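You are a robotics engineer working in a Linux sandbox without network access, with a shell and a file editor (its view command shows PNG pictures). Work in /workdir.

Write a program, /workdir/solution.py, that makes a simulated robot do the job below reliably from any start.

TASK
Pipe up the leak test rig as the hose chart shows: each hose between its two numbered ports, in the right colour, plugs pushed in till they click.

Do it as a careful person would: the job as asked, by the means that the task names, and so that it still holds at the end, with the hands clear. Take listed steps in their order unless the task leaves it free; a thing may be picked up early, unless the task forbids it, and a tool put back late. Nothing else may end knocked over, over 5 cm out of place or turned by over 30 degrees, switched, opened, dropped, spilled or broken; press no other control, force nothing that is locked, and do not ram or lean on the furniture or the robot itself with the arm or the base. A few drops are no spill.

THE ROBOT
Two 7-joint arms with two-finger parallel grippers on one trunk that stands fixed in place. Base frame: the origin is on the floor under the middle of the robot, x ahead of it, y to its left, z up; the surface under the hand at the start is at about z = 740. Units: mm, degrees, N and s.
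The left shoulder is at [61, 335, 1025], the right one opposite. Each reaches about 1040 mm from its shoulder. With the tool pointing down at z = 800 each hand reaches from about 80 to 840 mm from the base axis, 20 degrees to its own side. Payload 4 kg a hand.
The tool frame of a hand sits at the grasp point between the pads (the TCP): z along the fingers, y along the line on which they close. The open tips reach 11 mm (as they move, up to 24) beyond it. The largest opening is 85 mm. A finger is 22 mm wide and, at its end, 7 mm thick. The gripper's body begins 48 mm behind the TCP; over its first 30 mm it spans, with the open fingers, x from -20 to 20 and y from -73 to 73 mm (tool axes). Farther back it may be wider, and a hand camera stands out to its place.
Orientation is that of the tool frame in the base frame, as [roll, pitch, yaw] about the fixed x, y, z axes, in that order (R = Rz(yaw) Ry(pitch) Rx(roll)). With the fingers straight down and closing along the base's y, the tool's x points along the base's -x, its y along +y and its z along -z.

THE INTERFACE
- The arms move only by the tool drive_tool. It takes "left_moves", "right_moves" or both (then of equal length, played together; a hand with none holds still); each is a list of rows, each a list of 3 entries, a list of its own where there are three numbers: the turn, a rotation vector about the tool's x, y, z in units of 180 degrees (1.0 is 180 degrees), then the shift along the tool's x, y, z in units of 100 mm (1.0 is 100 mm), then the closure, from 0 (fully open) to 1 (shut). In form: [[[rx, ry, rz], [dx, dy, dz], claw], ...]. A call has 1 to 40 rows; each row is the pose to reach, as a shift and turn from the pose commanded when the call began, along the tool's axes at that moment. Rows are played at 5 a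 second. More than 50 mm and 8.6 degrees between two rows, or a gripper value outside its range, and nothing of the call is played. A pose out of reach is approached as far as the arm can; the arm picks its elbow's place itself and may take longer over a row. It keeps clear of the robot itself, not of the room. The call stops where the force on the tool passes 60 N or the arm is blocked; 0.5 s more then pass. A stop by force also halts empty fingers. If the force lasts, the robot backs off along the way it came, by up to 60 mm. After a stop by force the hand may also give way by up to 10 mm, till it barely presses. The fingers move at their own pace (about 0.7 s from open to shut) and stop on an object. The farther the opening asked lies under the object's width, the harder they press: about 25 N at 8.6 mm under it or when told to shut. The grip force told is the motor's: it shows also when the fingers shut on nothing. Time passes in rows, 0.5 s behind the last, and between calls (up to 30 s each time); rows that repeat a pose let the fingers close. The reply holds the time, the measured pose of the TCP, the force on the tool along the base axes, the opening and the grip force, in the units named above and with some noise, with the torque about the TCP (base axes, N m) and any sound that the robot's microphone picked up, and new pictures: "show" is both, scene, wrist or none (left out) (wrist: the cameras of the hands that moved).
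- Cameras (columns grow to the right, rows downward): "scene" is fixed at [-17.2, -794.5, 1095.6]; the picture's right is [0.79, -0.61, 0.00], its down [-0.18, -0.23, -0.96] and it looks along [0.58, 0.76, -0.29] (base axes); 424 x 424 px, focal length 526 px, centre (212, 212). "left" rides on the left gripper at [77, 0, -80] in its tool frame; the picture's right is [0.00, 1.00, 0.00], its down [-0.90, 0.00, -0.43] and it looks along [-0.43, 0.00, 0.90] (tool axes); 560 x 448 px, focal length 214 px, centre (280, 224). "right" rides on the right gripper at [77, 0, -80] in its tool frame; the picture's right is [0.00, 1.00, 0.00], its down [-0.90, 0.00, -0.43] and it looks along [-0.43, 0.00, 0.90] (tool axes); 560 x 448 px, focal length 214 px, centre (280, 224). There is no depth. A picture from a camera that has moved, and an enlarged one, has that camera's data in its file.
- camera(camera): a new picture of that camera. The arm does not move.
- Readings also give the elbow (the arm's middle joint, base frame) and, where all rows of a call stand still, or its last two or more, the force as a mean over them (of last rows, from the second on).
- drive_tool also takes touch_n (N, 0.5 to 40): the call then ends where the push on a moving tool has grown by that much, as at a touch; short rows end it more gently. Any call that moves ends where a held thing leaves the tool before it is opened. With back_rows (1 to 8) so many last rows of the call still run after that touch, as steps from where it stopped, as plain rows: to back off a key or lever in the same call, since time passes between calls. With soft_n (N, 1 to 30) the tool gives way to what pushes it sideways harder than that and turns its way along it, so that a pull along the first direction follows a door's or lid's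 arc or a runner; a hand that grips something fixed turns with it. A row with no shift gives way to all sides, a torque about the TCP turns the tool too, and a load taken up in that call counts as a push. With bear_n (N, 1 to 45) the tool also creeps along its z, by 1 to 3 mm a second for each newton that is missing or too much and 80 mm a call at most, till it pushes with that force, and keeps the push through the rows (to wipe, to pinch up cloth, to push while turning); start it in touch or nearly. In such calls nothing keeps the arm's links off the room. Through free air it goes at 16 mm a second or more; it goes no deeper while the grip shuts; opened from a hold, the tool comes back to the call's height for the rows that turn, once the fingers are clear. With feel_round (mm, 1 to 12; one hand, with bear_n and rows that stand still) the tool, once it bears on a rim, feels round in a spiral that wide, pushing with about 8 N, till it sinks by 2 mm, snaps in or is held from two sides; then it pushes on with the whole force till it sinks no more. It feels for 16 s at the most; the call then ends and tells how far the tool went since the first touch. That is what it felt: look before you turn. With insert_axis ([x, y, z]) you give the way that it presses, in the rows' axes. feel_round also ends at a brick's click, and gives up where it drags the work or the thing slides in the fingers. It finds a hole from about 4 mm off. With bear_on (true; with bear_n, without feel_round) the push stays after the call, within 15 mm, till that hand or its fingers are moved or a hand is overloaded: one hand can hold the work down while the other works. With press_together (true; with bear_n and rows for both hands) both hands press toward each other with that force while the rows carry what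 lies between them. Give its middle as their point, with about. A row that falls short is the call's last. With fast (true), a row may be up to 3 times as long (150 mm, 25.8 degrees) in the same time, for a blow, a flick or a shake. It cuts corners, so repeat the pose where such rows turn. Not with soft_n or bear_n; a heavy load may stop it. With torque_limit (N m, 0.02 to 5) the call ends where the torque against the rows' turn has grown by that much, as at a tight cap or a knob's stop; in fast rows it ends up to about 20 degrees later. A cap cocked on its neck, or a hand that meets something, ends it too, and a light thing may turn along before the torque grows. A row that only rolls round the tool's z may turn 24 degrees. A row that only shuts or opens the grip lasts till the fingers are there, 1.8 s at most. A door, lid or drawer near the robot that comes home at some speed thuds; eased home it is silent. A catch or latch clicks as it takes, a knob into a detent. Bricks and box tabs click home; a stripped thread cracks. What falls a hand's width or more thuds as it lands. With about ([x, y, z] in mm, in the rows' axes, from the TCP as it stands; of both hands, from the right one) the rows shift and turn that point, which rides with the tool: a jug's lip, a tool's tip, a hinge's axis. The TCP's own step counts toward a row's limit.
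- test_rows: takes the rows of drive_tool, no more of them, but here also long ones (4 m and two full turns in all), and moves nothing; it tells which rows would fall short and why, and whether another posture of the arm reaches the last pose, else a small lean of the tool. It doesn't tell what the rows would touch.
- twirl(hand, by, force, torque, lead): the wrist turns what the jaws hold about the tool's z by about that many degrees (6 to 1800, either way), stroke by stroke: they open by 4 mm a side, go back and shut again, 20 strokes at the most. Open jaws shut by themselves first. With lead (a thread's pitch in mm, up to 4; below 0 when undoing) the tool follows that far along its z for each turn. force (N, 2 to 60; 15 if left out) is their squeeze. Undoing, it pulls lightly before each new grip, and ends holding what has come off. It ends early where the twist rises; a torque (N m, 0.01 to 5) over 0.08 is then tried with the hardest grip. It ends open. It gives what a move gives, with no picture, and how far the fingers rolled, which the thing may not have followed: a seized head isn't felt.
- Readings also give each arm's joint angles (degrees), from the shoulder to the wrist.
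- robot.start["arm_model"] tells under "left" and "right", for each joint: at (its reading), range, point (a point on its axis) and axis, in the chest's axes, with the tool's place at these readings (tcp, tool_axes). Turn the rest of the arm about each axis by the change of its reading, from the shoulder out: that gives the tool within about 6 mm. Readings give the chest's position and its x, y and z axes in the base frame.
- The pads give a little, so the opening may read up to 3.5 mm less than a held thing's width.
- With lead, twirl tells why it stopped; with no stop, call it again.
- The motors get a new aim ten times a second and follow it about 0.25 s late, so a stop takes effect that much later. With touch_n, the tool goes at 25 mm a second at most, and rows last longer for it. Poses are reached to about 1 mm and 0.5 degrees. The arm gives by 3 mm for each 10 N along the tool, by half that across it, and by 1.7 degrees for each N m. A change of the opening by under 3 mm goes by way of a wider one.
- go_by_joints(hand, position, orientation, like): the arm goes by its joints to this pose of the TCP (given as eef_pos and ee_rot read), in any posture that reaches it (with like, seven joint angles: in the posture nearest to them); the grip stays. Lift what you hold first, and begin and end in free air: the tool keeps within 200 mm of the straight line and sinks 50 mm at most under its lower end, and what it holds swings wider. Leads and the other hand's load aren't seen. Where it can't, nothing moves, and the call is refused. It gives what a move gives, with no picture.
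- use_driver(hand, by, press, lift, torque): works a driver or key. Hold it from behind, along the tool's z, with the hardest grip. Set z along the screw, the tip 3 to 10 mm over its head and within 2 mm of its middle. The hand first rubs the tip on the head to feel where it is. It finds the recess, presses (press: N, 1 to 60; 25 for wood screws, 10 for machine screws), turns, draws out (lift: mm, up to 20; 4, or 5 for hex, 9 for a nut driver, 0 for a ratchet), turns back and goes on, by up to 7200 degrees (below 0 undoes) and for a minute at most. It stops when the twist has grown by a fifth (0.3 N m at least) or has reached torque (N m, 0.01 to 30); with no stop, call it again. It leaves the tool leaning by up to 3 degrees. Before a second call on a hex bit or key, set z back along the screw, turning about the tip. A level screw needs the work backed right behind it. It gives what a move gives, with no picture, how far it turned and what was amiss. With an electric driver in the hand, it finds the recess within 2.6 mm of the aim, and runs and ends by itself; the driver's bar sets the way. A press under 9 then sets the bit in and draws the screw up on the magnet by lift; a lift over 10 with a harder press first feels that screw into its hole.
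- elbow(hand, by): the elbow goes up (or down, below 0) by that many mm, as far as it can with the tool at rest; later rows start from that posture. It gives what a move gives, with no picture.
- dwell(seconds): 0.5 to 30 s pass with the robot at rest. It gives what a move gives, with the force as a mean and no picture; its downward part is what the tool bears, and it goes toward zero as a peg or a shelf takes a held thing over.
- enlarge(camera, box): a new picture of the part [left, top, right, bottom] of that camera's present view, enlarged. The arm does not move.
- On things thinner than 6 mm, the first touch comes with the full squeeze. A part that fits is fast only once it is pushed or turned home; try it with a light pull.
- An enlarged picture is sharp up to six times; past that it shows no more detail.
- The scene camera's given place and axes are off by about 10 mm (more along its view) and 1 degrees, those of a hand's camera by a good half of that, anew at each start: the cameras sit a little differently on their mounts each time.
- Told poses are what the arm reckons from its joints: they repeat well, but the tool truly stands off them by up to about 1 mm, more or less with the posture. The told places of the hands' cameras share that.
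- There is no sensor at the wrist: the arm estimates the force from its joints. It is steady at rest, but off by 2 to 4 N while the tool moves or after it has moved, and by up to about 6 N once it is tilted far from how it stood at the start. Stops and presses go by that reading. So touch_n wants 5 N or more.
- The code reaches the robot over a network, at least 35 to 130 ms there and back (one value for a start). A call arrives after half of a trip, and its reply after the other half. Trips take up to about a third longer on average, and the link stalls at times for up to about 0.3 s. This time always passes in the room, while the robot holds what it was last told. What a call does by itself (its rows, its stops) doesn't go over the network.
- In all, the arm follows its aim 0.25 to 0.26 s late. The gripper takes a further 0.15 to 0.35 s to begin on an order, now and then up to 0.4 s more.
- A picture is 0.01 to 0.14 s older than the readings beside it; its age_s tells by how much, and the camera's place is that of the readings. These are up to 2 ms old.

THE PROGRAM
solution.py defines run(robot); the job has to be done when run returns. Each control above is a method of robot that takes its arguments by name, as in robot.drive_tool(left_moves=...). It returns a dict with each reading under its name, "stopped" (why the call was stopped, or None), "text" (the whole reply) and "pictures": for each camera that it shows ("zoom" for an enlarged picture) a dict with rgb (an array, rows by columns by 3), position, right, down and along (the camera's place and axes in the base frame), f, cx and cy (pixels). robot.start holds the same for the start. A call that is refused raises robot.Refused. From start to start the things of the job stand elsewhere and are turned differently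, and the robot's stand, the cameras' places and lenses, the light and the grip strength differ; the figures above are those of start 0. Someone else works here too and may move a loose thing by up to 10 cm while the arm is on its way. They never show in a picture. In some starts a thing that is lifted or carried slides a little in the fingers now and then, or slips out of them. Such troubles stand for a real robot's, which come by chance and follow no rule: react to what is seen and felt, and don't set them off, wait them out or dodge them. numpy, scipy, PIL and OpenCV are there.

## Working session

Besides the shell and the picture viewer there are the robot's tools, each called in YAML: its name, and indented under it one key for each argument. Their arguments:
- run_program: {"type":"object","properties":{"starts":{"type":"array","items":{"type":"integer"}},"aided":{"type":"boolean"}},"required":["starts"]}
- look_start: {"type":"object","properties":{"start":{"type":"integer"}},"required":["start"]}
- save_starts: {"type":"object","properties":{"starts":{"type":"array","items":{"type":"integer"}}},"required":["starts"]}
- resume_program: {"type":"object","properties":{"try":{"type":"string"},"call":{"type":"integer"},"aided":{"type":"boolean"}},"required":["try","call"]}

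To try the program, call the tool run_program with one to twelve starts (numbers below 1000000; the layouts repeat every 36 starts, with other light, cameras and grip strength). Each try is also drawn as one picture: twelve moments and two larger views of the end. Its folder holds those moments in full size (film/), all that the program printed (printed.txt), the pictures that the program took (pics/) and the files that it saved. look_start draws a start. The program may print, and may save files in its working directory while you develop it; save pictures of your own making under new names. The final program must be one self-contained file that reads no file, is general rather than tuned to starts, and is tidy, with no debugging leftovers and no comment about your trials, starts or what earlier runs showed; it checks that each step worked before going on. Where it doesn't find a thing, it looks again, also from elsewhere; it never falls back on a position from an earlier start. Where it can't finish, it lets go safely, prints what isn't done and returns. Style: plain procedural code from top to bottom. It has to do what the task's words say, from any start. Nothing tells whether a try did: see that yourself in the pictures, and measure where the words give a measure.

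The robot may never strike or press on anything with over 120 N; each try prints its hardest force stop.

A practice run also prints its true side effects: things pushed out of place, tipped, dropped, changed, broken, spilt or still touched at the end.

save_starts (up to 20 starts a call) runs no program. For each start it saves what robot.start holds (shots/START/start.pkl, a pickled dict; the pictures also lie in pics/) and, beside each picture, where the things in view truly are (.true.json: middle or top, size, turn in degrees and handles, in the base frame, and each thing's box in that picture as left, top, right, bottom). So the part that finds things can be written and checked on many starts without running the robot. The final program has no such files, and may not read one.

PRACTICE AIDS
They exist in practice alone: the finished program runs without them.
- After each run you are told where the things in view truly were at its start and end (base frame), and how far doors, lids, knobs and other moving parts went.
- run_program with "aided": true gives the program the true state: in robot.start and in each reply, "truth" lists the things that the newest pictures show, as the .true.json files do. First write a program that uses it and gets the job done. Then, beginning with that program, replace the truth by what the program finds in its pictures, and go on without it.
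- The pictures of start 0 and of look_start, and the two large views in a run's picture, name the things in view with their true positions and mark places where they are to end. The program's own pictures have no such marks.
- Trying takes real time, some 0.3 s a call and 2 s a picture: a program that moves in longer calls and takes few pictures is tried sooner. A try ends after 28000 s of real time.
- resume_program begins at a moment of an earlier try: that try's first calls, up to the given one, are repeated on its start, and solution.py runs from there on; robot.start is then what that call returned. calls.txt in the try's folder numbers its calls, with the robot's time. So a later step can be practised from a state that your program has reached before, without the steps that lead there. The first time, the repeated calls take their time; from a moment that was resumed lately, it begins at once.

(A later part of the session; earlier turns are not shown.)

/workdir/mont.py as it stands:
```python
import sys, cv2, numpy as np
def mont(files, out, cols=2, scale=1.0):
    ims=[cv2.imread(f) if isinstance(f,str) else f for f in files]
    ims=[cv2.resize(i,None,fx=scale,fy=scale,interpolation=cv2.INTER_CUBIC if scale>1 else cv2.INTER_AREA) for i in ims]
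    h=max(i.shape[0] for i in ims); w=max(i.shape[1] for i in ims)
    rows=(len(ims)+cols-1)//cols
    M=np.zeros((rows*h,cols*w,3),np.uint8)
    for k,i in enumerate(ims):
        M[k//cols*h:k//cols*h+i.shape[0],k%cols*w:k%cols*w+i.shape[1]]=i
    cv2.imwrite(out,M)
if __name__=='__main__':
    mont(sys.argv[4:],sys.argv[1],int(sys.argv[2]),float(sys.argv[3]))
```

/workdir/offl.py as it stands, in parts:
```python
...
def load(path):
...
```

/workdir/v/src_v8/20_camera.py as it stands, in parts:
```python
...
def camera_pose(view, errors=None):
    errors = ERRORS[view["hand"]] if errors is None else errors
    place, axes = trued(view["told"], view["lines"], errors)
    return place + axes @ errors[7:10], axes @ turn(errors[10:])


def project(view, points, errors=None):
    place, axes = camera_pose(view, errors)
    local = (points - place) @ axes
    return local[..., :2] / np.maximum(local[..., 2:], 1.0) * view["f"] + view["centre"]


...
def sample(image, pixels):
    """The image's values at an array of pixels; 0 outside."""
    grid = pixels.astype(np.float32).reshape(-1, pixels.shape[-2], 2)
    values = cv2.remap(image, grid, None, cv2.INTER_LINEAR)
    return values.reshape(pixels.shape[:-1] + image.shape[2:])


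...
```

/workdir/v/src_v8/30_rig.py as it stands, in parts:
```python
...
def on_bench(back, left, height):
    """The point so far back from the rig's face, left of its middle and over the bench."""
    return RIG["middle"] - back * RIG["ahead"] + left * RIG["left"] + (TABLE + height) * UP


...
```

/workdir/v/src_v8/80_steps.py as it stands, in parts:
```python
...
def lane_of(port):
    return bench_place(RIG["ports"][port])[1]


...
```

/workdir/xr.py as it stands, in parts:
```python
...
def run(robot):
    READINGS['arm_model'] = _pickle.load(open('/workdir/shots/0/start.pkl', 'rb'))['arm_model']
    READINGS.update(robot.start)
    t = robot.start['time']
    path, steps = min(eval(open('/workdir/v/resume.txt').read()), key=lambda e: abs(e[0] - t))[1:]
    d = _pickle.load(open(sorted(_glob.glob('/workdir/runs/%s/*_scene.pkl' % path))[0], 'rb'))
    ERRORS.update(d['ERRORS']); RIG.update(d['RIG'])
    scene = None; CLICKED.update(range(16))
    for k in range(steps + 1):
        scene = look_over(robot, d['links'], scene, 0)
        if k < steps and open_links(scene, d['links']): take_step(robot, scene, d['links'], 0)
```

run_program:
  starts: [181,161,163,164,166,167,168,169,171,173,174,176]

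```text
start 181: the program ran to its end; ended at 922 s after 707 calls; force stops 0; side effects: none; picture: runs/030_start181/film.png
truly, at the start (base frame, mm): yellow hose middle [388.0, 253.0, 744.0]; yellow hose plug middle [488.0, 306.0, 748.0], turned -74.0 degrees; yellow hose plug middle [501.0, 262.0, 748.0], turned -74.0 degrees; yellow hose middle [423.0, 154.0, 744.0]; yellow hose plug middle [528.0, 112.0, 748.0], turned -124.0 degrees; yellow hose plug middle [503.0, 73.0, 748.0], turned -124.0 degrees; blue hose middle [467.0, 272.0, 754.0]; blue hose plug middle [575.0, 249.0, 748.0], turned -112.0 degrees; blue hose plug middle [558.0, 206.0, 748.0], turned -111.0 degrees; blue hose middle [474.0, 30.0, 744.0]; blue hose plug middle [586.0, 61.0, 748.0], turned -93.0 degrees; blue hose plug middle [584.0, 15.0, 748.0], turned -93.0 degrees; blue hose middle [485.0, -240.0, 744.0]; blue hose plug middle [585.0, -186.0, 748.0], turned -74.0 degrees; blue hose plug middle [599.0, -230.0, 748.0], turned -74.0 degrees; red hose middle [438.0, -70.0, 744.0]
truly, at the end (base frame, mm): yellow hose middle [520.0, 239.0, 756.0]; yellow hose plug middle [630.0, 283.0, 770.0], turned -90.0 degrees; yellow hose plug middle [630.0, 194.0, 770.0], turned -90.0 degrees; yellow hose middle [520.0, 197.0, 759.0]; yellow hose plug middle [630.0, 241.0, 770.0], turned -90.0 degrees; yellow hose plug middle [630.0, 152.0, 770.0], turned -90.0 degrees; blue hose middle [521.0, 23.0, 759.0]; blue hose plug middle [630.0, 62.0, 770.0], turned -89.0 degrees; blue hose plug middle [630.0, -26.0, 770.0], turned -90.0 degrees; blue hose middle [528.0, 15.0, 756.0]; blue hose plug middle [630.0, 109.0, 770.0], turned -89.0 degrees; blue hose plug middle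 [630.0, -68.0, 770.0], turned -91.0 degrees; blue hose middle [522.0, -49.0, 761.0]; blue hose plug middle [630.0, 16.0, 770.0], turned -90.0 degrees; blue hose plug middle [630.0, -115.0, 770.0], turned -90.0 degrees; red hose middle [523.0, -314.0, 760.0]
All hoses are plugged in as the chart shows.

start 161: the program ran to its end; ended at 1115 s after 879 calls; force stops 0; side effects: none; picture: runs/030_start161/film.png
truly, at the start (base frame, mm): yellow hose middle [394.0, 351.0, 744.0]; yellow hose plug middle [498.0, 305.0, 748.0], turned -126.0 degrees; yellow hose plug middle [472.0, 267.0, 748.0], turned -126.0 degrees; yellow hose middle [476.0, 103.0, 744.0]; yellow hose plug middle [589.0, 115.0, 748.0], turned -96.0 degrees; yellow hose plug middle [584.0, 69.0, 748.0], turned -96.0 degrees; blue hose middle [480.0, 223.0, 744.0]; blue hose plug middle [591.0, 247.0, 748.0], turned -90.0 degrees; blue hose plug middle [592.0, 201.0, 748.0], turned -89.0 degrees; blue hose middle [484.0, -31.0, 744.0]; blue hose plug middle [586.0, 20.0, 748.0], turned -75.0 degrees; blue hose plug middle [598.0, -24.0, 748.0], turned -75.0 degrees; blue hose middle [391.0, -223.0, 746.0]; blue hose plug middle [480.0, -156.0, 748.0], turned -65.0 degrees; blue hose plug middle [497.0, -182.0, 749.0], turned -58.0 degrees; red hose middle [500.0, -135.0, 744.0]
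truly, at the end (base frame, mm): yellow hose middle [520.0, 238.0, 756.0]; yellow hose plug middle [630.0, 282.0, 770.0], turned -90.0 degrees; yellow hose plug middle [630.0, 193.0, 770.0], turned -90.0 degrees; yellow hose middle [520.0, 196.0, 759.0]; yellow hose plug middle [630.0, 240.0, 770.0], turned -90.0 degrees; yellow hose plug middle [630.0, 152.0, 770.0], turned -90.0 degrees; blue hose middle [520.0, 19.0, 760.0]; blue hose plug middle [630.0, 62.0, 770.0], turned -90.0 degrees; blue hose plug middle [630.0, -26.0, 770.0], turned -91.0 degrees; blue hose middle [522.0, -49.0, 762.0]; blue hose plug middle [630.0, 15.0, 770.0], turned -90.0 degrees; blue hose plug middle [630.0, -115.0, 770.0], turned -91.0 degrees; blue hose middle [527.0, 20.0, 760.0]; blue hose plug middle [630.0, -68.0, 770.0], turned 89.0 degrees; blue hose plug middle [630.0, 109.0, 770.0], turned 91.0 degrees; red hose middle [527.0, -251.0, 759.0]
All hoses are plugged in as the chart shows.

start 163: the program ran to its end; ended at 1070 s after 786 calls; force stops 0; side effects: none; picture: runs/030_start163/film.png
truly, at the start (base frame, mm): yellow hose middle [477.0, 425.0, 744.0]; yellow hose plug middle [590.0, 430.0, 748.0], turned -99.0 degrees; yellow hose plug middle [583.0, 384.0, 748.0], turned -99.0 degrees; yellow hose middle [493.0, 249.0, 747.0]; yellow hose plug middle [591.0, 182.0, 748.0], turned -138.0 degrees; yellow hose plug middle [524.0, 134.0, 753.0], turned -151.0 degrees; blue hose middle [552.0, 287.0, 747.0]; blue hose plug middle [657.0, 325.0, 748.0], turned -80.0 degrees; blue hose plug middle [661.0, 304.0, 748.0], turned -71.0 degrees; blue hose middle [581.0, 180.0, 744.0]; blue hose plug middle [688.0, 232.0, 748.0], turned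 -77.0 degrees; blue hose plug middle [694.0, 139.0, 748.0], turned -98.0 degrees; blue hose middle [548.0, -54.0, 744.0]; blue hose plug middle [657.0, -84.0, 748.0], turned -117.0 degrees; blue hose plug middle [637.0, -125.0, 748.0], turned -117.0 degrees; red hose middle [551.0, 94.0, 744.0]
truly, at the end (base frame, mm): yellow hose middle [650.0, 256.0, 761.0]; yellow hose plug middle [730.0, 340.0, 770.0], turned -88.0 degrees; yellow hose plug middle [730.0, 253.0, 770.0], turned -92.0 degrees; yellow hose middle [620.0, 339.0, 755.0]; yellow hose plug middle [730.0, 383.0, 770.0], turned -90.0 degrees; yellow hose plug middle [730.0, 294.0, 770.0], turned -91.0 degrees; blue hose middle [627.0, 120.0, 756.0]; blue hose plug middle [730.0, 209.0, 770.0], turned -89.0 degrees; blue hose plug middle [730.0, 32.0, 770.0], turned -91.0 degrees; blue hose middle [622.0, 50.0, 762.0]; blue hose plug middle [730.0, 116.0, 770.0], turned -90.0 degrees; blue hose plug middle [730.0, -15.0, 770.0], turned -91.0 degrees; blue hose middle [620.0, 118.0, 758.0]; blue hose plug middle [730.0, 163.0, 770.0], turned -90.0 degrees; blue hose plug middle [730.0, 74.0, 770.0], turned -90.0 degrees; red hose middle [622.0, -170.0, 758.0]
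All hoses are plugged in as the chart shows.

start 164: the program ran to its end; ended at 868 s after 685 calls; force stops 0; side effects: none; picture: runs/030_start164/film.png
truly, at the start (base frame, mm): yellow hose middle [491.0, 397.0, 744.0]; yellow hose plug middle [605.0, 394.0, 748.0], turned -103.0 degrees; yellow hose plug middle [594.0, 349.0, 748.0], turned -103.0 degrees; yellow hose middle [444.0, 173.0, 746.0]; yellow hose plug middle [555.0, 148.0, 754.0], turned -114.0 degrees; yellow hose plug middle [536.0, 105.0, 748.0], turned -115.0 degrees; blue hose middle [534.0, 172.0, 744.0]; blue hose plug middle [639.0, 215.0, 748.0], turned -82.0 degrees; blue hose plug middle [650.0, 160.0, 748.0], turned -84.0 degrees; blue hose middle [523.0, 66.0, 744.0]; blue hose plug middle [636.0, 77.0, 748.0], turned -96.0 degrees; blue hose plug middle [632.0, 32.0, 748.0], turned -96.0 degrees; blue hose middle [459.0, -138.0, 744.0]; blue hose plug middle [573.0, -134.0, 748.0], turned -100.0 degrees; blue hose plug middle [565.0, -179.0, 748.0], turned -100.0 degrees; red hose middle [460.0, -70.0, 744.0]
truly, at the end (base frame, mm): yellow hose middle [570.0, 289.0, 756.0]; yellow hose plug middle [680.0, 333.0, 770.0], turned -89.0 degrees; yellow hose plug middle [680.0, 244.0, 770.0], turned -91.0 degrees; yellow hose middle [570.0, 247.0, 758.0]; yellow hose plug middle [680.0, 291.0, 770.0], turned -90.0 degrees; yellow hose plug middle [680.0, 202.0, 770.0], turned -90.0 degrees; blue hose middle [570.0, 68.0, 758.0]; blue hose plug middle [680.0, 113.0, 770.0], turned -90.0 degrees; blue hose plug middle [680.0, 24.0, 770.0], turned -90.0 degrees; blue hose middle [577.0, 71.0, 756.0]; blue hose plug middle [680.0, 160.0, 770.0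], turned -89.0 degrees; blue hose plug middle [680.0, -18.0, 770.0], turned -91.0 degrees; blue hose middle [572.0, 1.0, 760.0]; blue hose plug middle [680.0, 66.0, 770.0], turned -90.0 degrees; blue hose plug middle [680.0, -65.0, 770.0], turned -90.0 degrees; red hose middle [573.0, -264.0, 760.0]
All hoses are plugged in as the chart shows.

start 166: the program ran to its end; ended at 1072 s after 854 calls; force stops 0; side effects: none; picture: runs/030_start166/film.png
truly, at the start (base frame, mm): yellow hose middle [469.0, 379.0, 744.0]; yellow hose plug middle [583.0, 371.0, 748.0], turned -106.0 degrees; yellow hose plug middle [570.0, 327.0, 748.0], turned -106.0 degrees; yellow hose middle [499.0, 197.0, 746.0]; yellow hose plug middle [596.0, 141.0, 748.0], turned -130.0 degrees; yellow hose plug middle [585.0, 126.0, 748.0], turned -120.0 degrees; blue hose middle [508.0, 242.0, 746.0]; blue hose plug middle [616.0, 270.0, 748.0], turned -86.0 degrees; blue hose plug middle [621.0, 244.0, 748.0], turned -79.0 degrees; blue hose middle [467.0, 52.0, 744.0]; blue hose plug middle [578.0, 77.0, 748.0], turned -89.0 degrees; blue hose plug middle [579.0, 31.0, 748.0], turned -89.0 degrees; blue hose middle [447.0, -126.0, 744.0]; blue hose plug middle [560.0, -133.0, 748.0], turned -106.0 degrees; blue hose plug middle [548.0, -178.0, 748.0], turned -105.0 degrees; red hose middle [530.0, -100.0, 744.0]
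truly, at the end (base frame, mm): yellow hose middle [570.0, 289.0, 757.0]; yellow hose plug middle [680.0, 333.0, 770.0], turned -90.0 degrees; yellow hose plug middle [680.0, 244.0, 770.0], turned -90.0 degrees; yellow hose middle [570.0, 247.0, 759.0]; yellow hose plug middle [680.0, 291.0, 770.0], turned -90.0 degrees; yellow hose plug middle [680.0, 202.0, 770.0], turned -90.0 degrees; blue hose middle [570.0, 68.0, 759.0]; blue hose plug middle [680.0, 113.0, 770.0], turned -90.0 degrees; blue hose plug middle [680.0, 24.0, 770.0], turned -90.0 degrees; blue hose middle [577.0, 71.0, 756.0]; blue hose plug middle [680.0, 159.0, 770.0], turned -89.0 degrees; blue hose plug middle [680.0, -18.0, 770.0], turned -91.0 degrees; blue hose middle [572.0, 1.0, 762.0]; blue hose plug middle [680.0, 66.0, 770.0], turned -90.0 degrees; blue hose plug middle [680.0, -65.0, 770.0], turned -91.0 degrees; red hose middle [581.0, -196.0, 758.0]
All hoses are plugged in as the chart shows.

start 167: the program ran to its end; ended at 920 s after 725 calls; force stops 0; side effects: none; picture: runs/030_start167/film.png
truly, at the start (base frame, mm): yellow hose middle [515.0, 316.0, 744.0]; yellow hose plug middle [624.0, 347.0, 748.0], turned -86.0 degrees; yellow hose plug middle [628.0, 301.0, 748.0], turned -86.0 degrees; yellow hose middle [483.0, 88.0, 744.0]; yellow hose plug middle [591.0, 126.0, 748.0], turned -83.0 degrees; yellow hose plug middle [597.0, 80.0, 748.0], turned -83.0 degrees; blue hose middle [471.0, 167.0, 744.0]; blue hose plug middle [565.0, 231.0, 748.0], turned -68.0 degrees; blue hose plug middle [583.0, 188.0, 748.0], turned -68.0 degrees; blue hose middle [517.0, -24.0, 744.0]; blue hose plug middle [627.0, 6.0, 748.0], turned -87.0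 degrees; blue hose plug middle [629.0, -40.0, 748.0], turned -87.0 degrees; blue hose middle [476.0, -228.0, 744.0]; blue hose plug middle [583.0, -189.0, 748.0], turned -82.0 degrees; blue hose plug middle [589.0, -235.0, 748.0], turned -82.0 degrees; red hose middle [501.0, -97.0, 744.0]
truly, at the end (base frame, mm): yellow hose middle [570.0, 239.0, 756.0]; yellow hose plug middle [680.0, 283.0, 770.0], turned -90.0 degrees; yellow hose plug middle [680.0, 194.0, 770.0], turned -90.0 degrees; yellow hose middle [570.0, 196.0, 758.0]; yellow hose plug middle [680.0, 241.0, 770.0], turned -90.0 degrees; yellow hose plug middle [680.0, 152.0, 770.0], turned -90.0 degrees; blue hose middle [570.0, 19.0, 758.0]; blue hose plug middle [680.0, 63.0, 770.0], turned -90.0 degrees; blue hose plug middle [680.0, -26.0, 770.0], turned -90.0 degrees; blue hose middle [577.0, 21.0, 756.0]; blue hose plug middle [680.0, 110.0, 770.0], turned -90.0 degrees; blue hose plug middle [680.0, -68.0, 770.0], turned -91.0 degrees; blue hose middle [572.0, -49.0, 760.0]; blue hose plug middle [680.0, 16.0, 770.0], turned -90.0 degrees; blue hose plug middle [680.0, -115.0, 770.0], turned -91.0 degrees; red hose middle [573.0, -314.0, 760.0]
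All hoses are plugged in as the chart shows.

start 168: the program ran to its end; ended at 1006 s after 799 calls; force stops 0; side effects: none; picture: runs/030_start168/film.png
truly, at the start (base frame, mm): yellow hose middle [585.0, 387.0, 763.0]; yellow hose plug middle [674.0, 448.0, 747.0], turned -142.0 degrees; yellow hose plug middle [686.0, 435.0, 749.0], turned 24.0 degrees; yellow hose middle [524.0, 155.0, 744.0]; yellow hose plug middle [636.0, 175.0, 748.0], turned -92.0 degrees; yellow hose plug middle [635.0, 129.0, 748.0], turned -92.0 degrees; blue hose middle [568.0, 349.0, 746.0]; blue hose plug middle [618.0, 250.0, 748.0], turned -163.0 degrees; blue hose plug middle [598.0, 241.0, 748.0], turned -155.0 degrees; blue hose middle [547.0, 25.0, 744.0]; blue hose plug middle [655.0, 62.0, 748.0], turned -83.0 degrees; blue hose plug middle [661.0, 17.0, 748.0], turned -83.0 degrees; blue hose middle [534.0, -169.0, 744.0]; blue hose plug middle [645.0, -144.0, 748.0], turned -89.0 degrees; blue hose plug middle [646.0, -190.0, 748.0], turned -89.0 degrees; red hose middle [522.0, -60.0, 744.0]
truly, at the end (base frame, mm): yellow hose middle [620.0, 243.0, 763.0]; yellow hose plug middle [730.0, 202.0, 770.0], turned 90.0 degrees; yellow hose plug middle [730.0, 291.0, 770.0], turned 90.0 degrees; yellow hose middle [620.0, 289.0, 757.0]; yellow hose plug middle [730.0, 333.0, 770.0], turned -90.0 degrees; yellow hose plug middle [730.0, 244.0, 770.0], turned -90.0 degrees; blue hose middle [620.0, 69.0, 759.0]; blue hose plug middle [730.0, 113.0, 770.0], turned -90.0 degrees; blue hose plug middle [730.0, 24.0, 770.0], turned -90.0 degrees; blue hose middle [627.0, 71.0, 756.0]; blue hose plug middle [730.0, 159.0, 770.0], turned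 -89.0 degrees; blue hose plug middle [730.0, -18.0, 770.0], turned -91.0 degrees; blue hose middle [622.0, 1.0, 762.0]; blue hose plug middle [730.0, 66.0, 770.0], turned -90.0 degrees; blue hose plug middle [730.0, -65.0, 770.0], turned -91.0 degrees; red hose middle [622.0, -264.0, 760.0]
All hoses are plugged in as the chart shows.

start 169: the program ran to its end; ended at 948 s after 721 calls; force stops 0; side effects: none; picture: runs/030_start169/film.png
truly, at the start (base frame, mm): yellow hose middle [420.0, 237.0, 744.0]; yellow hose plug middle [507.0, 310.0, 748.0], turned -62.0 degrees; yellow hose plug middle [529.0, 269.0, 748.0], turned -62.0 degrees; yellow hose middle [474.0, 115.0, 744.0]; yellow hose plug middle [585.0, 140.0, 748.0], turned -89.0 degrees; yellow hose plug middle [585.0, 94.0, 748.0], turned -89.0 degrees; blue hose middle [503.0, 238.0, 752.0]; blue hose plug middle [615.0, 251.0, 748.0], turned -97.0 degrees; blue hose plug middle [610.0, 205.0, 749.0], turned -96.0 degrees; blue hose middle [527.0, 15.0, 744.0]; blue hose plug middle [641.0, 25.0, 748.0], turned -97.0 degrees; blue hose plug middle [636.0, -21.0, 748.0], turned -96.0 degrees; blue hose middle [457.0, -188.0, 744.0]; blue hose plug middle [571.0, -186.0, 748.0], turned -101.0 degrees; blue hose plug middle [562.0, -231.0, 748.0], turned -101.0 degrees; red hose middle [467.0, -99.0, 744.0]
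truly, at the end (base frame, mm): yellow hose middle [570.0, 238.0, 757.0]; yellow hose plug middle [680.0, 282.0, 770.0], turned -90.0 degrees; yellow hose plug middle [680.0, 194.0, 770.0], turned -90.0 degrees; yellow hose middle [570.0, 197.0, 759.0]; yellow hose plug middle [680.0, 241.0, 770.0], turned -90.0 degrees; yellow hose plug middle [680.0, 152.0, 770.0], turned -90.0 degrees; blue hose middle [570.0, 17.0, 762.0]; blue hose plug middle [680.0, 62.0, 770.0], turned -90.0 degrees; blue hose plug middle [680.0, -26.0, 770.0], turned -90.0 degrees; blue hose middle [577.0, 20.0, 756.0]; blue hose plug middle [680.0, 109.0, 770.0], turned -88.0 degrees; blue hose plug middle [680.0, -68.0, 769.0], turned -91.0 degrees; blue hose middle [572.0, -49.0, 761.0]; blue hose plug middle [680.0, 15.0, 770.0], turned -90.0 degrees; blue hose plug middle [680.0, -115.0, 770.0], turned -90.0 degrees; red hose middle [572.0, -314.0, 760.0]
All hoses are plugged in as the chart shows.

start 171: the program ran to its end; ended at 883 s after 682 calls; force stops 0; side effects: none; picture: runs/030_start171/film.png
truly, at the start (base frame, mm): yellow hose middle [417.0, 379.0, 746.0]; yellow hose plug middle [529.0, 350.0, 748.0], turned -116.0 degrees; yellow hose plug middle [506.0, 309.0, 749.0], turned -115.0 degrees; yellow hose middle [475.0, 148.0, 744.0]; yellow hose plug middle [587.0, 172.0, 748.0], turned -90.0 degrees; yellow hose plug middle [587.0, 126.0, 748.0], turned -90.0 degrees; blue hose middle [512.0, 318.0, 744.0]; blue hose plug middle [626.0, 303.0, 748.0], turned -109.0 degrees; blue hose plug middle [609.0, 260.0, 748.0], turned -109.0 degrees; blue hose middle [517.0, 61.0, 744.0]; blue hose plug middle [631.0, 63.0, 748.0],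 turned -101.0 degrees; blue hose plug middle [622.0, 18.0, 748.0], turned -101.0 degrees; blue hose middle [445.0, -167.0, 744.0]; blue hose plug middle [545.0, -112.0, 748.0], turned -73.0 degrees; blue hose plug middle [558.0, -156.0, 748.0], turned -73.0 degrees; red hose middle [509.0, -103.0, 746.0]
truly, at the end (base frame, mm): yellow hose middle [570.0, 246.0, 759.0]; yellow hose plug middle [680.0, 290.0, 770.0], turned -90.0 degrees; yellow hose plug middle [680.0, 202.0, 770.0], turned -90.0 degrees; yellow hose middle [570.0, 288.0, 757.0]; yellow hose plug middle [680.0, 332.0, 770.0], turned -90.0 degrees; yellow hose plug middle [680.0, 244.0, 770.0], turned -90.0 degrees; blue hose middle [570.0, 68.0, 759.0]; blue hose plug middle [680.0, 112.0, 770.0], turned -90.0 degrees; blue hose plug middle [680.0, 24.0, 770.0], turned -90.0 degrees; blue hose middle [577.0, 71.0, 756.0]; blue hose plug middle [680.0, 159.0, 770.0], turned -89.0 degrees; blue hose plug middle [680.0, -18.0, 770.0], turned -92.0 degrees; blue hose middle [572.0, 1.0, 761.0]; blue hose plug middle [680.0, 65.0, 770.0], turned -90.0 degrees; blue hose plug middle [680.0, -65.0, 770.0], turned -91.0 degrees; red hose middle [572.0, -225.0, 759.0]
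All hoses are plugged in as the chart shows.

start 173: the program ran to its end; ended at 1031 s after 810 calls; force stops 0; side effects: none; picture: runs/030_start173/film.png
truly, at the start (base frame, mm): yellow hose middle [486.0, 235.0, 744.0]; yellow hose plug middle [572.0, 310.0, 748.0], turned -60.0 degrees; yellow hose plug middle [594.0, 270.0, 748.0], turned -60.0 degrees; yellow hose middle [532.0, 60.0, 747.0]; yellow hose plug middle [629.0, 113.0, 748.0], turned 124.0 degrees; yellow hose plug middle [639.0, 76.0, 751.0], turned 92.0 degrees; blue hose middle [612.0, 174.0, 747.0]; blue hose plug middle [717.0, 200.0, 748.0], turned 110.0 degrees; blue hose plug middle [717.0, 142.0, 750.0], turned 67.0 degrees; blue hose middle [573.0, -22.0, 744.0]; blue hose plug middle [675.0, 30.0, 748.0], turned -75.0 degrees; blue hose plug middle [687.0, -15.0, 748.0], turned -75.0 degrees; blue hose middle [526.0, -255.0, 760.0]; blue hose plug middle [617.0, -194.0, 747.0], turned -137.0 degrees; blue hose plug middle [629.0, -217.0, 749.0], turned 19.0 degrees; red hose middle [527.0, -95.0, 744.0]
truly, at the end (base frame, mm): yellow hose middle [620.0, 238.0, 756.0]; yellow hose plug middle [730.0, 283.0, 770.0], turned -90.0 degrees; yellow hose plug middle [730.0, 194.0, 770.0], turned -90.0 degrees; yellow hose middle [620.0, 197.0, 758.0]; yellow hose plug middle [730.0, 241.0, 769.0], turned -90.0 degrees; yellow hose plug middle [730.0, 152.0, 769.0], turned -90.0 degrees; blue hose middle [620.0, 18.0, 760.0]; blue hose plug middle [730.0, -26.0, 769.0], turned 90.0 degrees; blue hose plug middle [730.0, 63.0, 770.0], turned 90.0 degrees; blue hose middle [627.0, 20.0, 756.0]; blue hose plug middle [730.0, 109.0, 770.0], turned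 -89.0 degrees; blue hose plug middle [730.0, -68.0, 770.0], turned -91.0 degrees; blue hose middle [622.0, -48.0, 760.0]; blue hose plug middle [730.0, 16.0, 770.0], turned -90.0 degrees; blue hose plug middle [730.0, -115.0, 769.0], turned -91.0 degrees; red hose middle [623.0, -225.0, 756.0]
All hoses are plugged in as the chart shows.

start 174: the program ran to its end; ended at 1306 s after 988 calls; force stops 0; side effects: none; picture: runs/030_start174/film.png
truly, at the start (base frame, mm): yellow hose middle [378.0, 274.0, 744.0]; yellow hose plug middle [491.0, 276.0, 748.0], turned -101.0 degrees; yellow hose plug middle [483.0, 231.0, 748.0], turned -101.0 degrees; yellow hose middle [478.0, 50.0, 744.0]; yellow hose plug middle [590.0, 67.0, 748.0], turned -93.0 degrees; yellow hose plug middle [588.0, 21.0, 748.0], turned -93.0 degrees; blue hose middle [453.0, 132.0, 744.0]; blue hose plug middle [560.0, 169.0, 748.0], turned -83.0 degrees; blue hose plug middle [566.0, 123.0, 748.0], turned -83.0 degrees; blue hose middle [408.0, -63.0, 744.0]; blue hose plug middle [518.0, -35.0, 748.0], turned -87.0 degrees; blue hose plug middle [520.0, -81.0, 748.0], turned -87.0 degrees; blue hose middle [432.0, -227.0, 747.0]; blue hose plug middle [546.0, -238.0, 748.0], turned -107.0 degrees; blue hose plug middle [526.0, -294.0, 748.0], turned -115.0 degrees; red hose middle [455.0, -213.0, 747.0]
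truly, at the end (base frame, mm): yellow hose middle [520.0, 188.0, 757.0]; yellow hose plug middle [630.0, 233.0, 770.0], turned -90.0 degrees; yellow hose plug middle [630.0, 144.0, 770.0], turned -90.0 degrees; yellow hose middle [519.0, 147.0, 759.0]; yellow hose plug middle [629.0, 191.0, 770.0], turned -90.0 degrees; yellow hose plug middle [630.0, 102.0, 770.0], turned -90.0 degrees; blue hose middle [520.0, -32.0, 759.0]; blue hose plug middle [630.0, 13.0, 770.0], turned -90.0 degrees; blue hose plug middle [630.0, -76.0, 770.0], turned -90.0 degrees; blue hose middle [527.0, -29.0, 756.0]; blue hose plug middle [630.0, 59.0, 770.0], turned -89.0 degrees; blue hose plug middle [630.0, -118.0, 770.0], turned -91.0 degrees; blue hose middle [522.0, -99.0, 762.0]; blue hose plug middle [630.0, -34.0, 770.0], turned -90.0 degrees; blue hose plug middle [630.0, -165.0, 770.0], turned -90.0 degrees; red hose middle [523.0, -364.0, 760.0]
All hoses are plugged in as the chart shows.

start 176: the program ran to its end; ended at 969 s after 722 calls; force stops 0; side effects: none; picture: runs/030_start176/film.png
truly, at the start (base frame, mm): yellow hose middle [392.0, 343.0, 744.0]; yellow hose plug middle [505.0, 330.0, 748.0], turned -108.0 degrees; yellow hose plug middle [491.0, 287.0, 748.0], turned -108.0 degrees; yellow hose middle [352.0, 139.0, 744.0]; yellow hose plug middle [464.0, 119.0, 748.0], turned -112.0 degrees; yellow hose plug middle [447.0, 76.0, 748.0], turned -112.0 degrees; blue hose middle [388.0, 216.0, 744.0]; blue hose plug middle [501.0, 220.0, 748.0], turned -100.0 degrees; blue hose plug middle [494.0, 175.0, 748.0], turned -100.0 degrees; blue hose middle [411.0, 11.0, 744.0]; blue hose plug middle [524.0, 27.0, 748.0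], turned -93.0 degrees; blue hose plug middle [521.0, -18.0, 748.0], turned -93.0 degrees; blue hose middle [324.0, -180.0, 744.0]; blue hose plug middle [436.0, -163.0, 748.0], turned -93.0 degrees; blue hose plug middle [434.0, -209.0, 748.0], turned -93.0 degrees; red hose middle [386.0, -72.0, 744.0]
truly, at the end (base frame, mm): yellow hose middle [470.0, 239.0, 757.0]; yellow hose plug middle [580.0, 283.0, 770.0], turned -90.0 degrees; yellow hose plug middle [580.0, 194.0, 770.0], turned -90.0 degrees; yellow hose middle [469.0, 196.0, 763.0]; yellow hose plug middle [580.0, 152.0, 770.0], turned 90.0 degrees; yellow hose plug middle [580.0, 241.0, 770.0], turned 90.0 degrees; blue hose middle [470.0, 18.0, 758.0]; blue hose plug middle [580.0, 63.0, 770.0], turned -90.0 degrees; blue hose plug middle [580.0, -26.0, 770.0], turned -90.0 degrees; blue hose middle [477.0, 21.0, 756.0]; blue hose plug middle [580.0, 109.0, 770.0], turned -89.0 degrees; blue hose plug middle [580.0, -68.0, 770.0], turned -92.0 degrees; blue hose middle [472.0, -49.0, 762.0]; blue hose plug middle [580.0, 16.0, 770.0], turned -90.0 degrees; blue hose plug middle [580.0, -115.0, 770.0], turned -91.0 degrees; red hose middle [472.0, -314.0, 761.0]
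All hoses are plugged in as the chart shows.
```

```bash
cd /workdir; cat > t25.py <<'EOF'
"""final views of the reds: t25.py run"""
from offl import *
ims=[]
for r in sorted(glob.glob('runs/%03d_*'%int(sys.argv[1]))):
    f=sorted(glob.glob(r+'/*_scene.pkl'))[-1]; d=load(f)
    v=min(d['views'],key=lambda v:np.linalg.norm(camera_pose(v)[0]-on_bench(170,-230,265)))
    k=1.45; b,l=np.mgrid[-15:190:1/k,-40:-380:-1/k]
    im=sample(v['rgb'],project(v,on_bench(b[...,None],l[...,None],28)))
    im=np.clip(im[...,::-1]*125,0,255).astype('u1').copy()
    for p in range(9,16): cv2.putText(im,str(p+1),(int(k*(-40-lane_of(p)))+12,40),0,0.45,(255,255,255),1)
    cv2.putText(im,r[9:],(3,im.shape[0]-6),0,0.5,(255,255,255),1); ims.append(im)
    print(r[9:],'out',np.round([d['scene']['seated'][p]['out'] for p in sorted(d['scene']['seated'])],1), 'min margin',round(min(h['margin'] for h in d['scene']['hoses'])))
mont(ims,'v/m.png',3,1.0)
EOF
python3 t25.py 30
```

```text
start161 out [ 1.3  1.5  1.2  1.3  1.3  1.2  1.1  1.   1.4  1.1  1.5 -0.3 -0.2  0.9  0.8  0.8] min margin 21
start163 out [ 1.6  1.8  1.9  1.7  1.6  1.5  1.6  1.8  1.7  1.6  1.4 -0.1  0.2  1.3  1.3  1.5] min margin 21
start164 out [1.9 2.3 2.1 2.1 2.  1.7 1.9 1.8 1.8 1.2 1.6 0.4 0.4 1.4 1.2 1.5] min margin 22
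start166 out [ 1.1  1.5  2.1  1.8  1.8  1.5  1.7  1.8  2.   1.9  1.6 -0.5 -0.3  1.5  1.5  1.3] min margin 22
start167 out [ 1.7  2.4  2.3  1.7  1.4  1.2  0.8  1.2  1.3  0.9  1.2  1.3 -0.3  1.4  1.3  1.2] min margin 20
start168 out [ 1.3  1.8  1.8  1.6  1.6  1.6  1.7  1.8  1.8  1.5  1.5 -0.1 -0.1  1.6  1.4  1.3] min margin 20
start169 out [-1.8  2.   2.2  1.3  1.7  1.6  1.4  1.5  1.9  0.9  1.6  0.2  0.4  1.2  1.   1.3] min margin 21
start171 out [1.1 1.4 1.1 1.2 1.2 1.1 1.2 1.3 1.5 1.1 1.3 1.4 0.8 1.6 1.6 1.3] min margin 22
start173 out [0.9 1.8 1.7 1.9 1.5 1.6 1.5 1.8 1.7 1.5 1.5 0.9 1.2 1.1 1.1 1.3] min margin 22
start174 out [1.4 1.8 1.2 1.2 1.5 1.5 1.6 1.8 1.9 1.6 2.  0.3 2.  2.1 2.  0.4] min margin 21
start176 out [ 1.3  1.6  1.2  1.7  1.3  1.   1.3  1.6  1.6  1.   1.3  1.1 -0.7  1.5  1.1  1.3] min margin 21
start181 out [ 1.6  1.9  1.3  1.1  1.3  1.5  1.1  1.6  1.5  1.2  1.4  0.2  1.2  1.3  1.  -0.1] min margin 21
```

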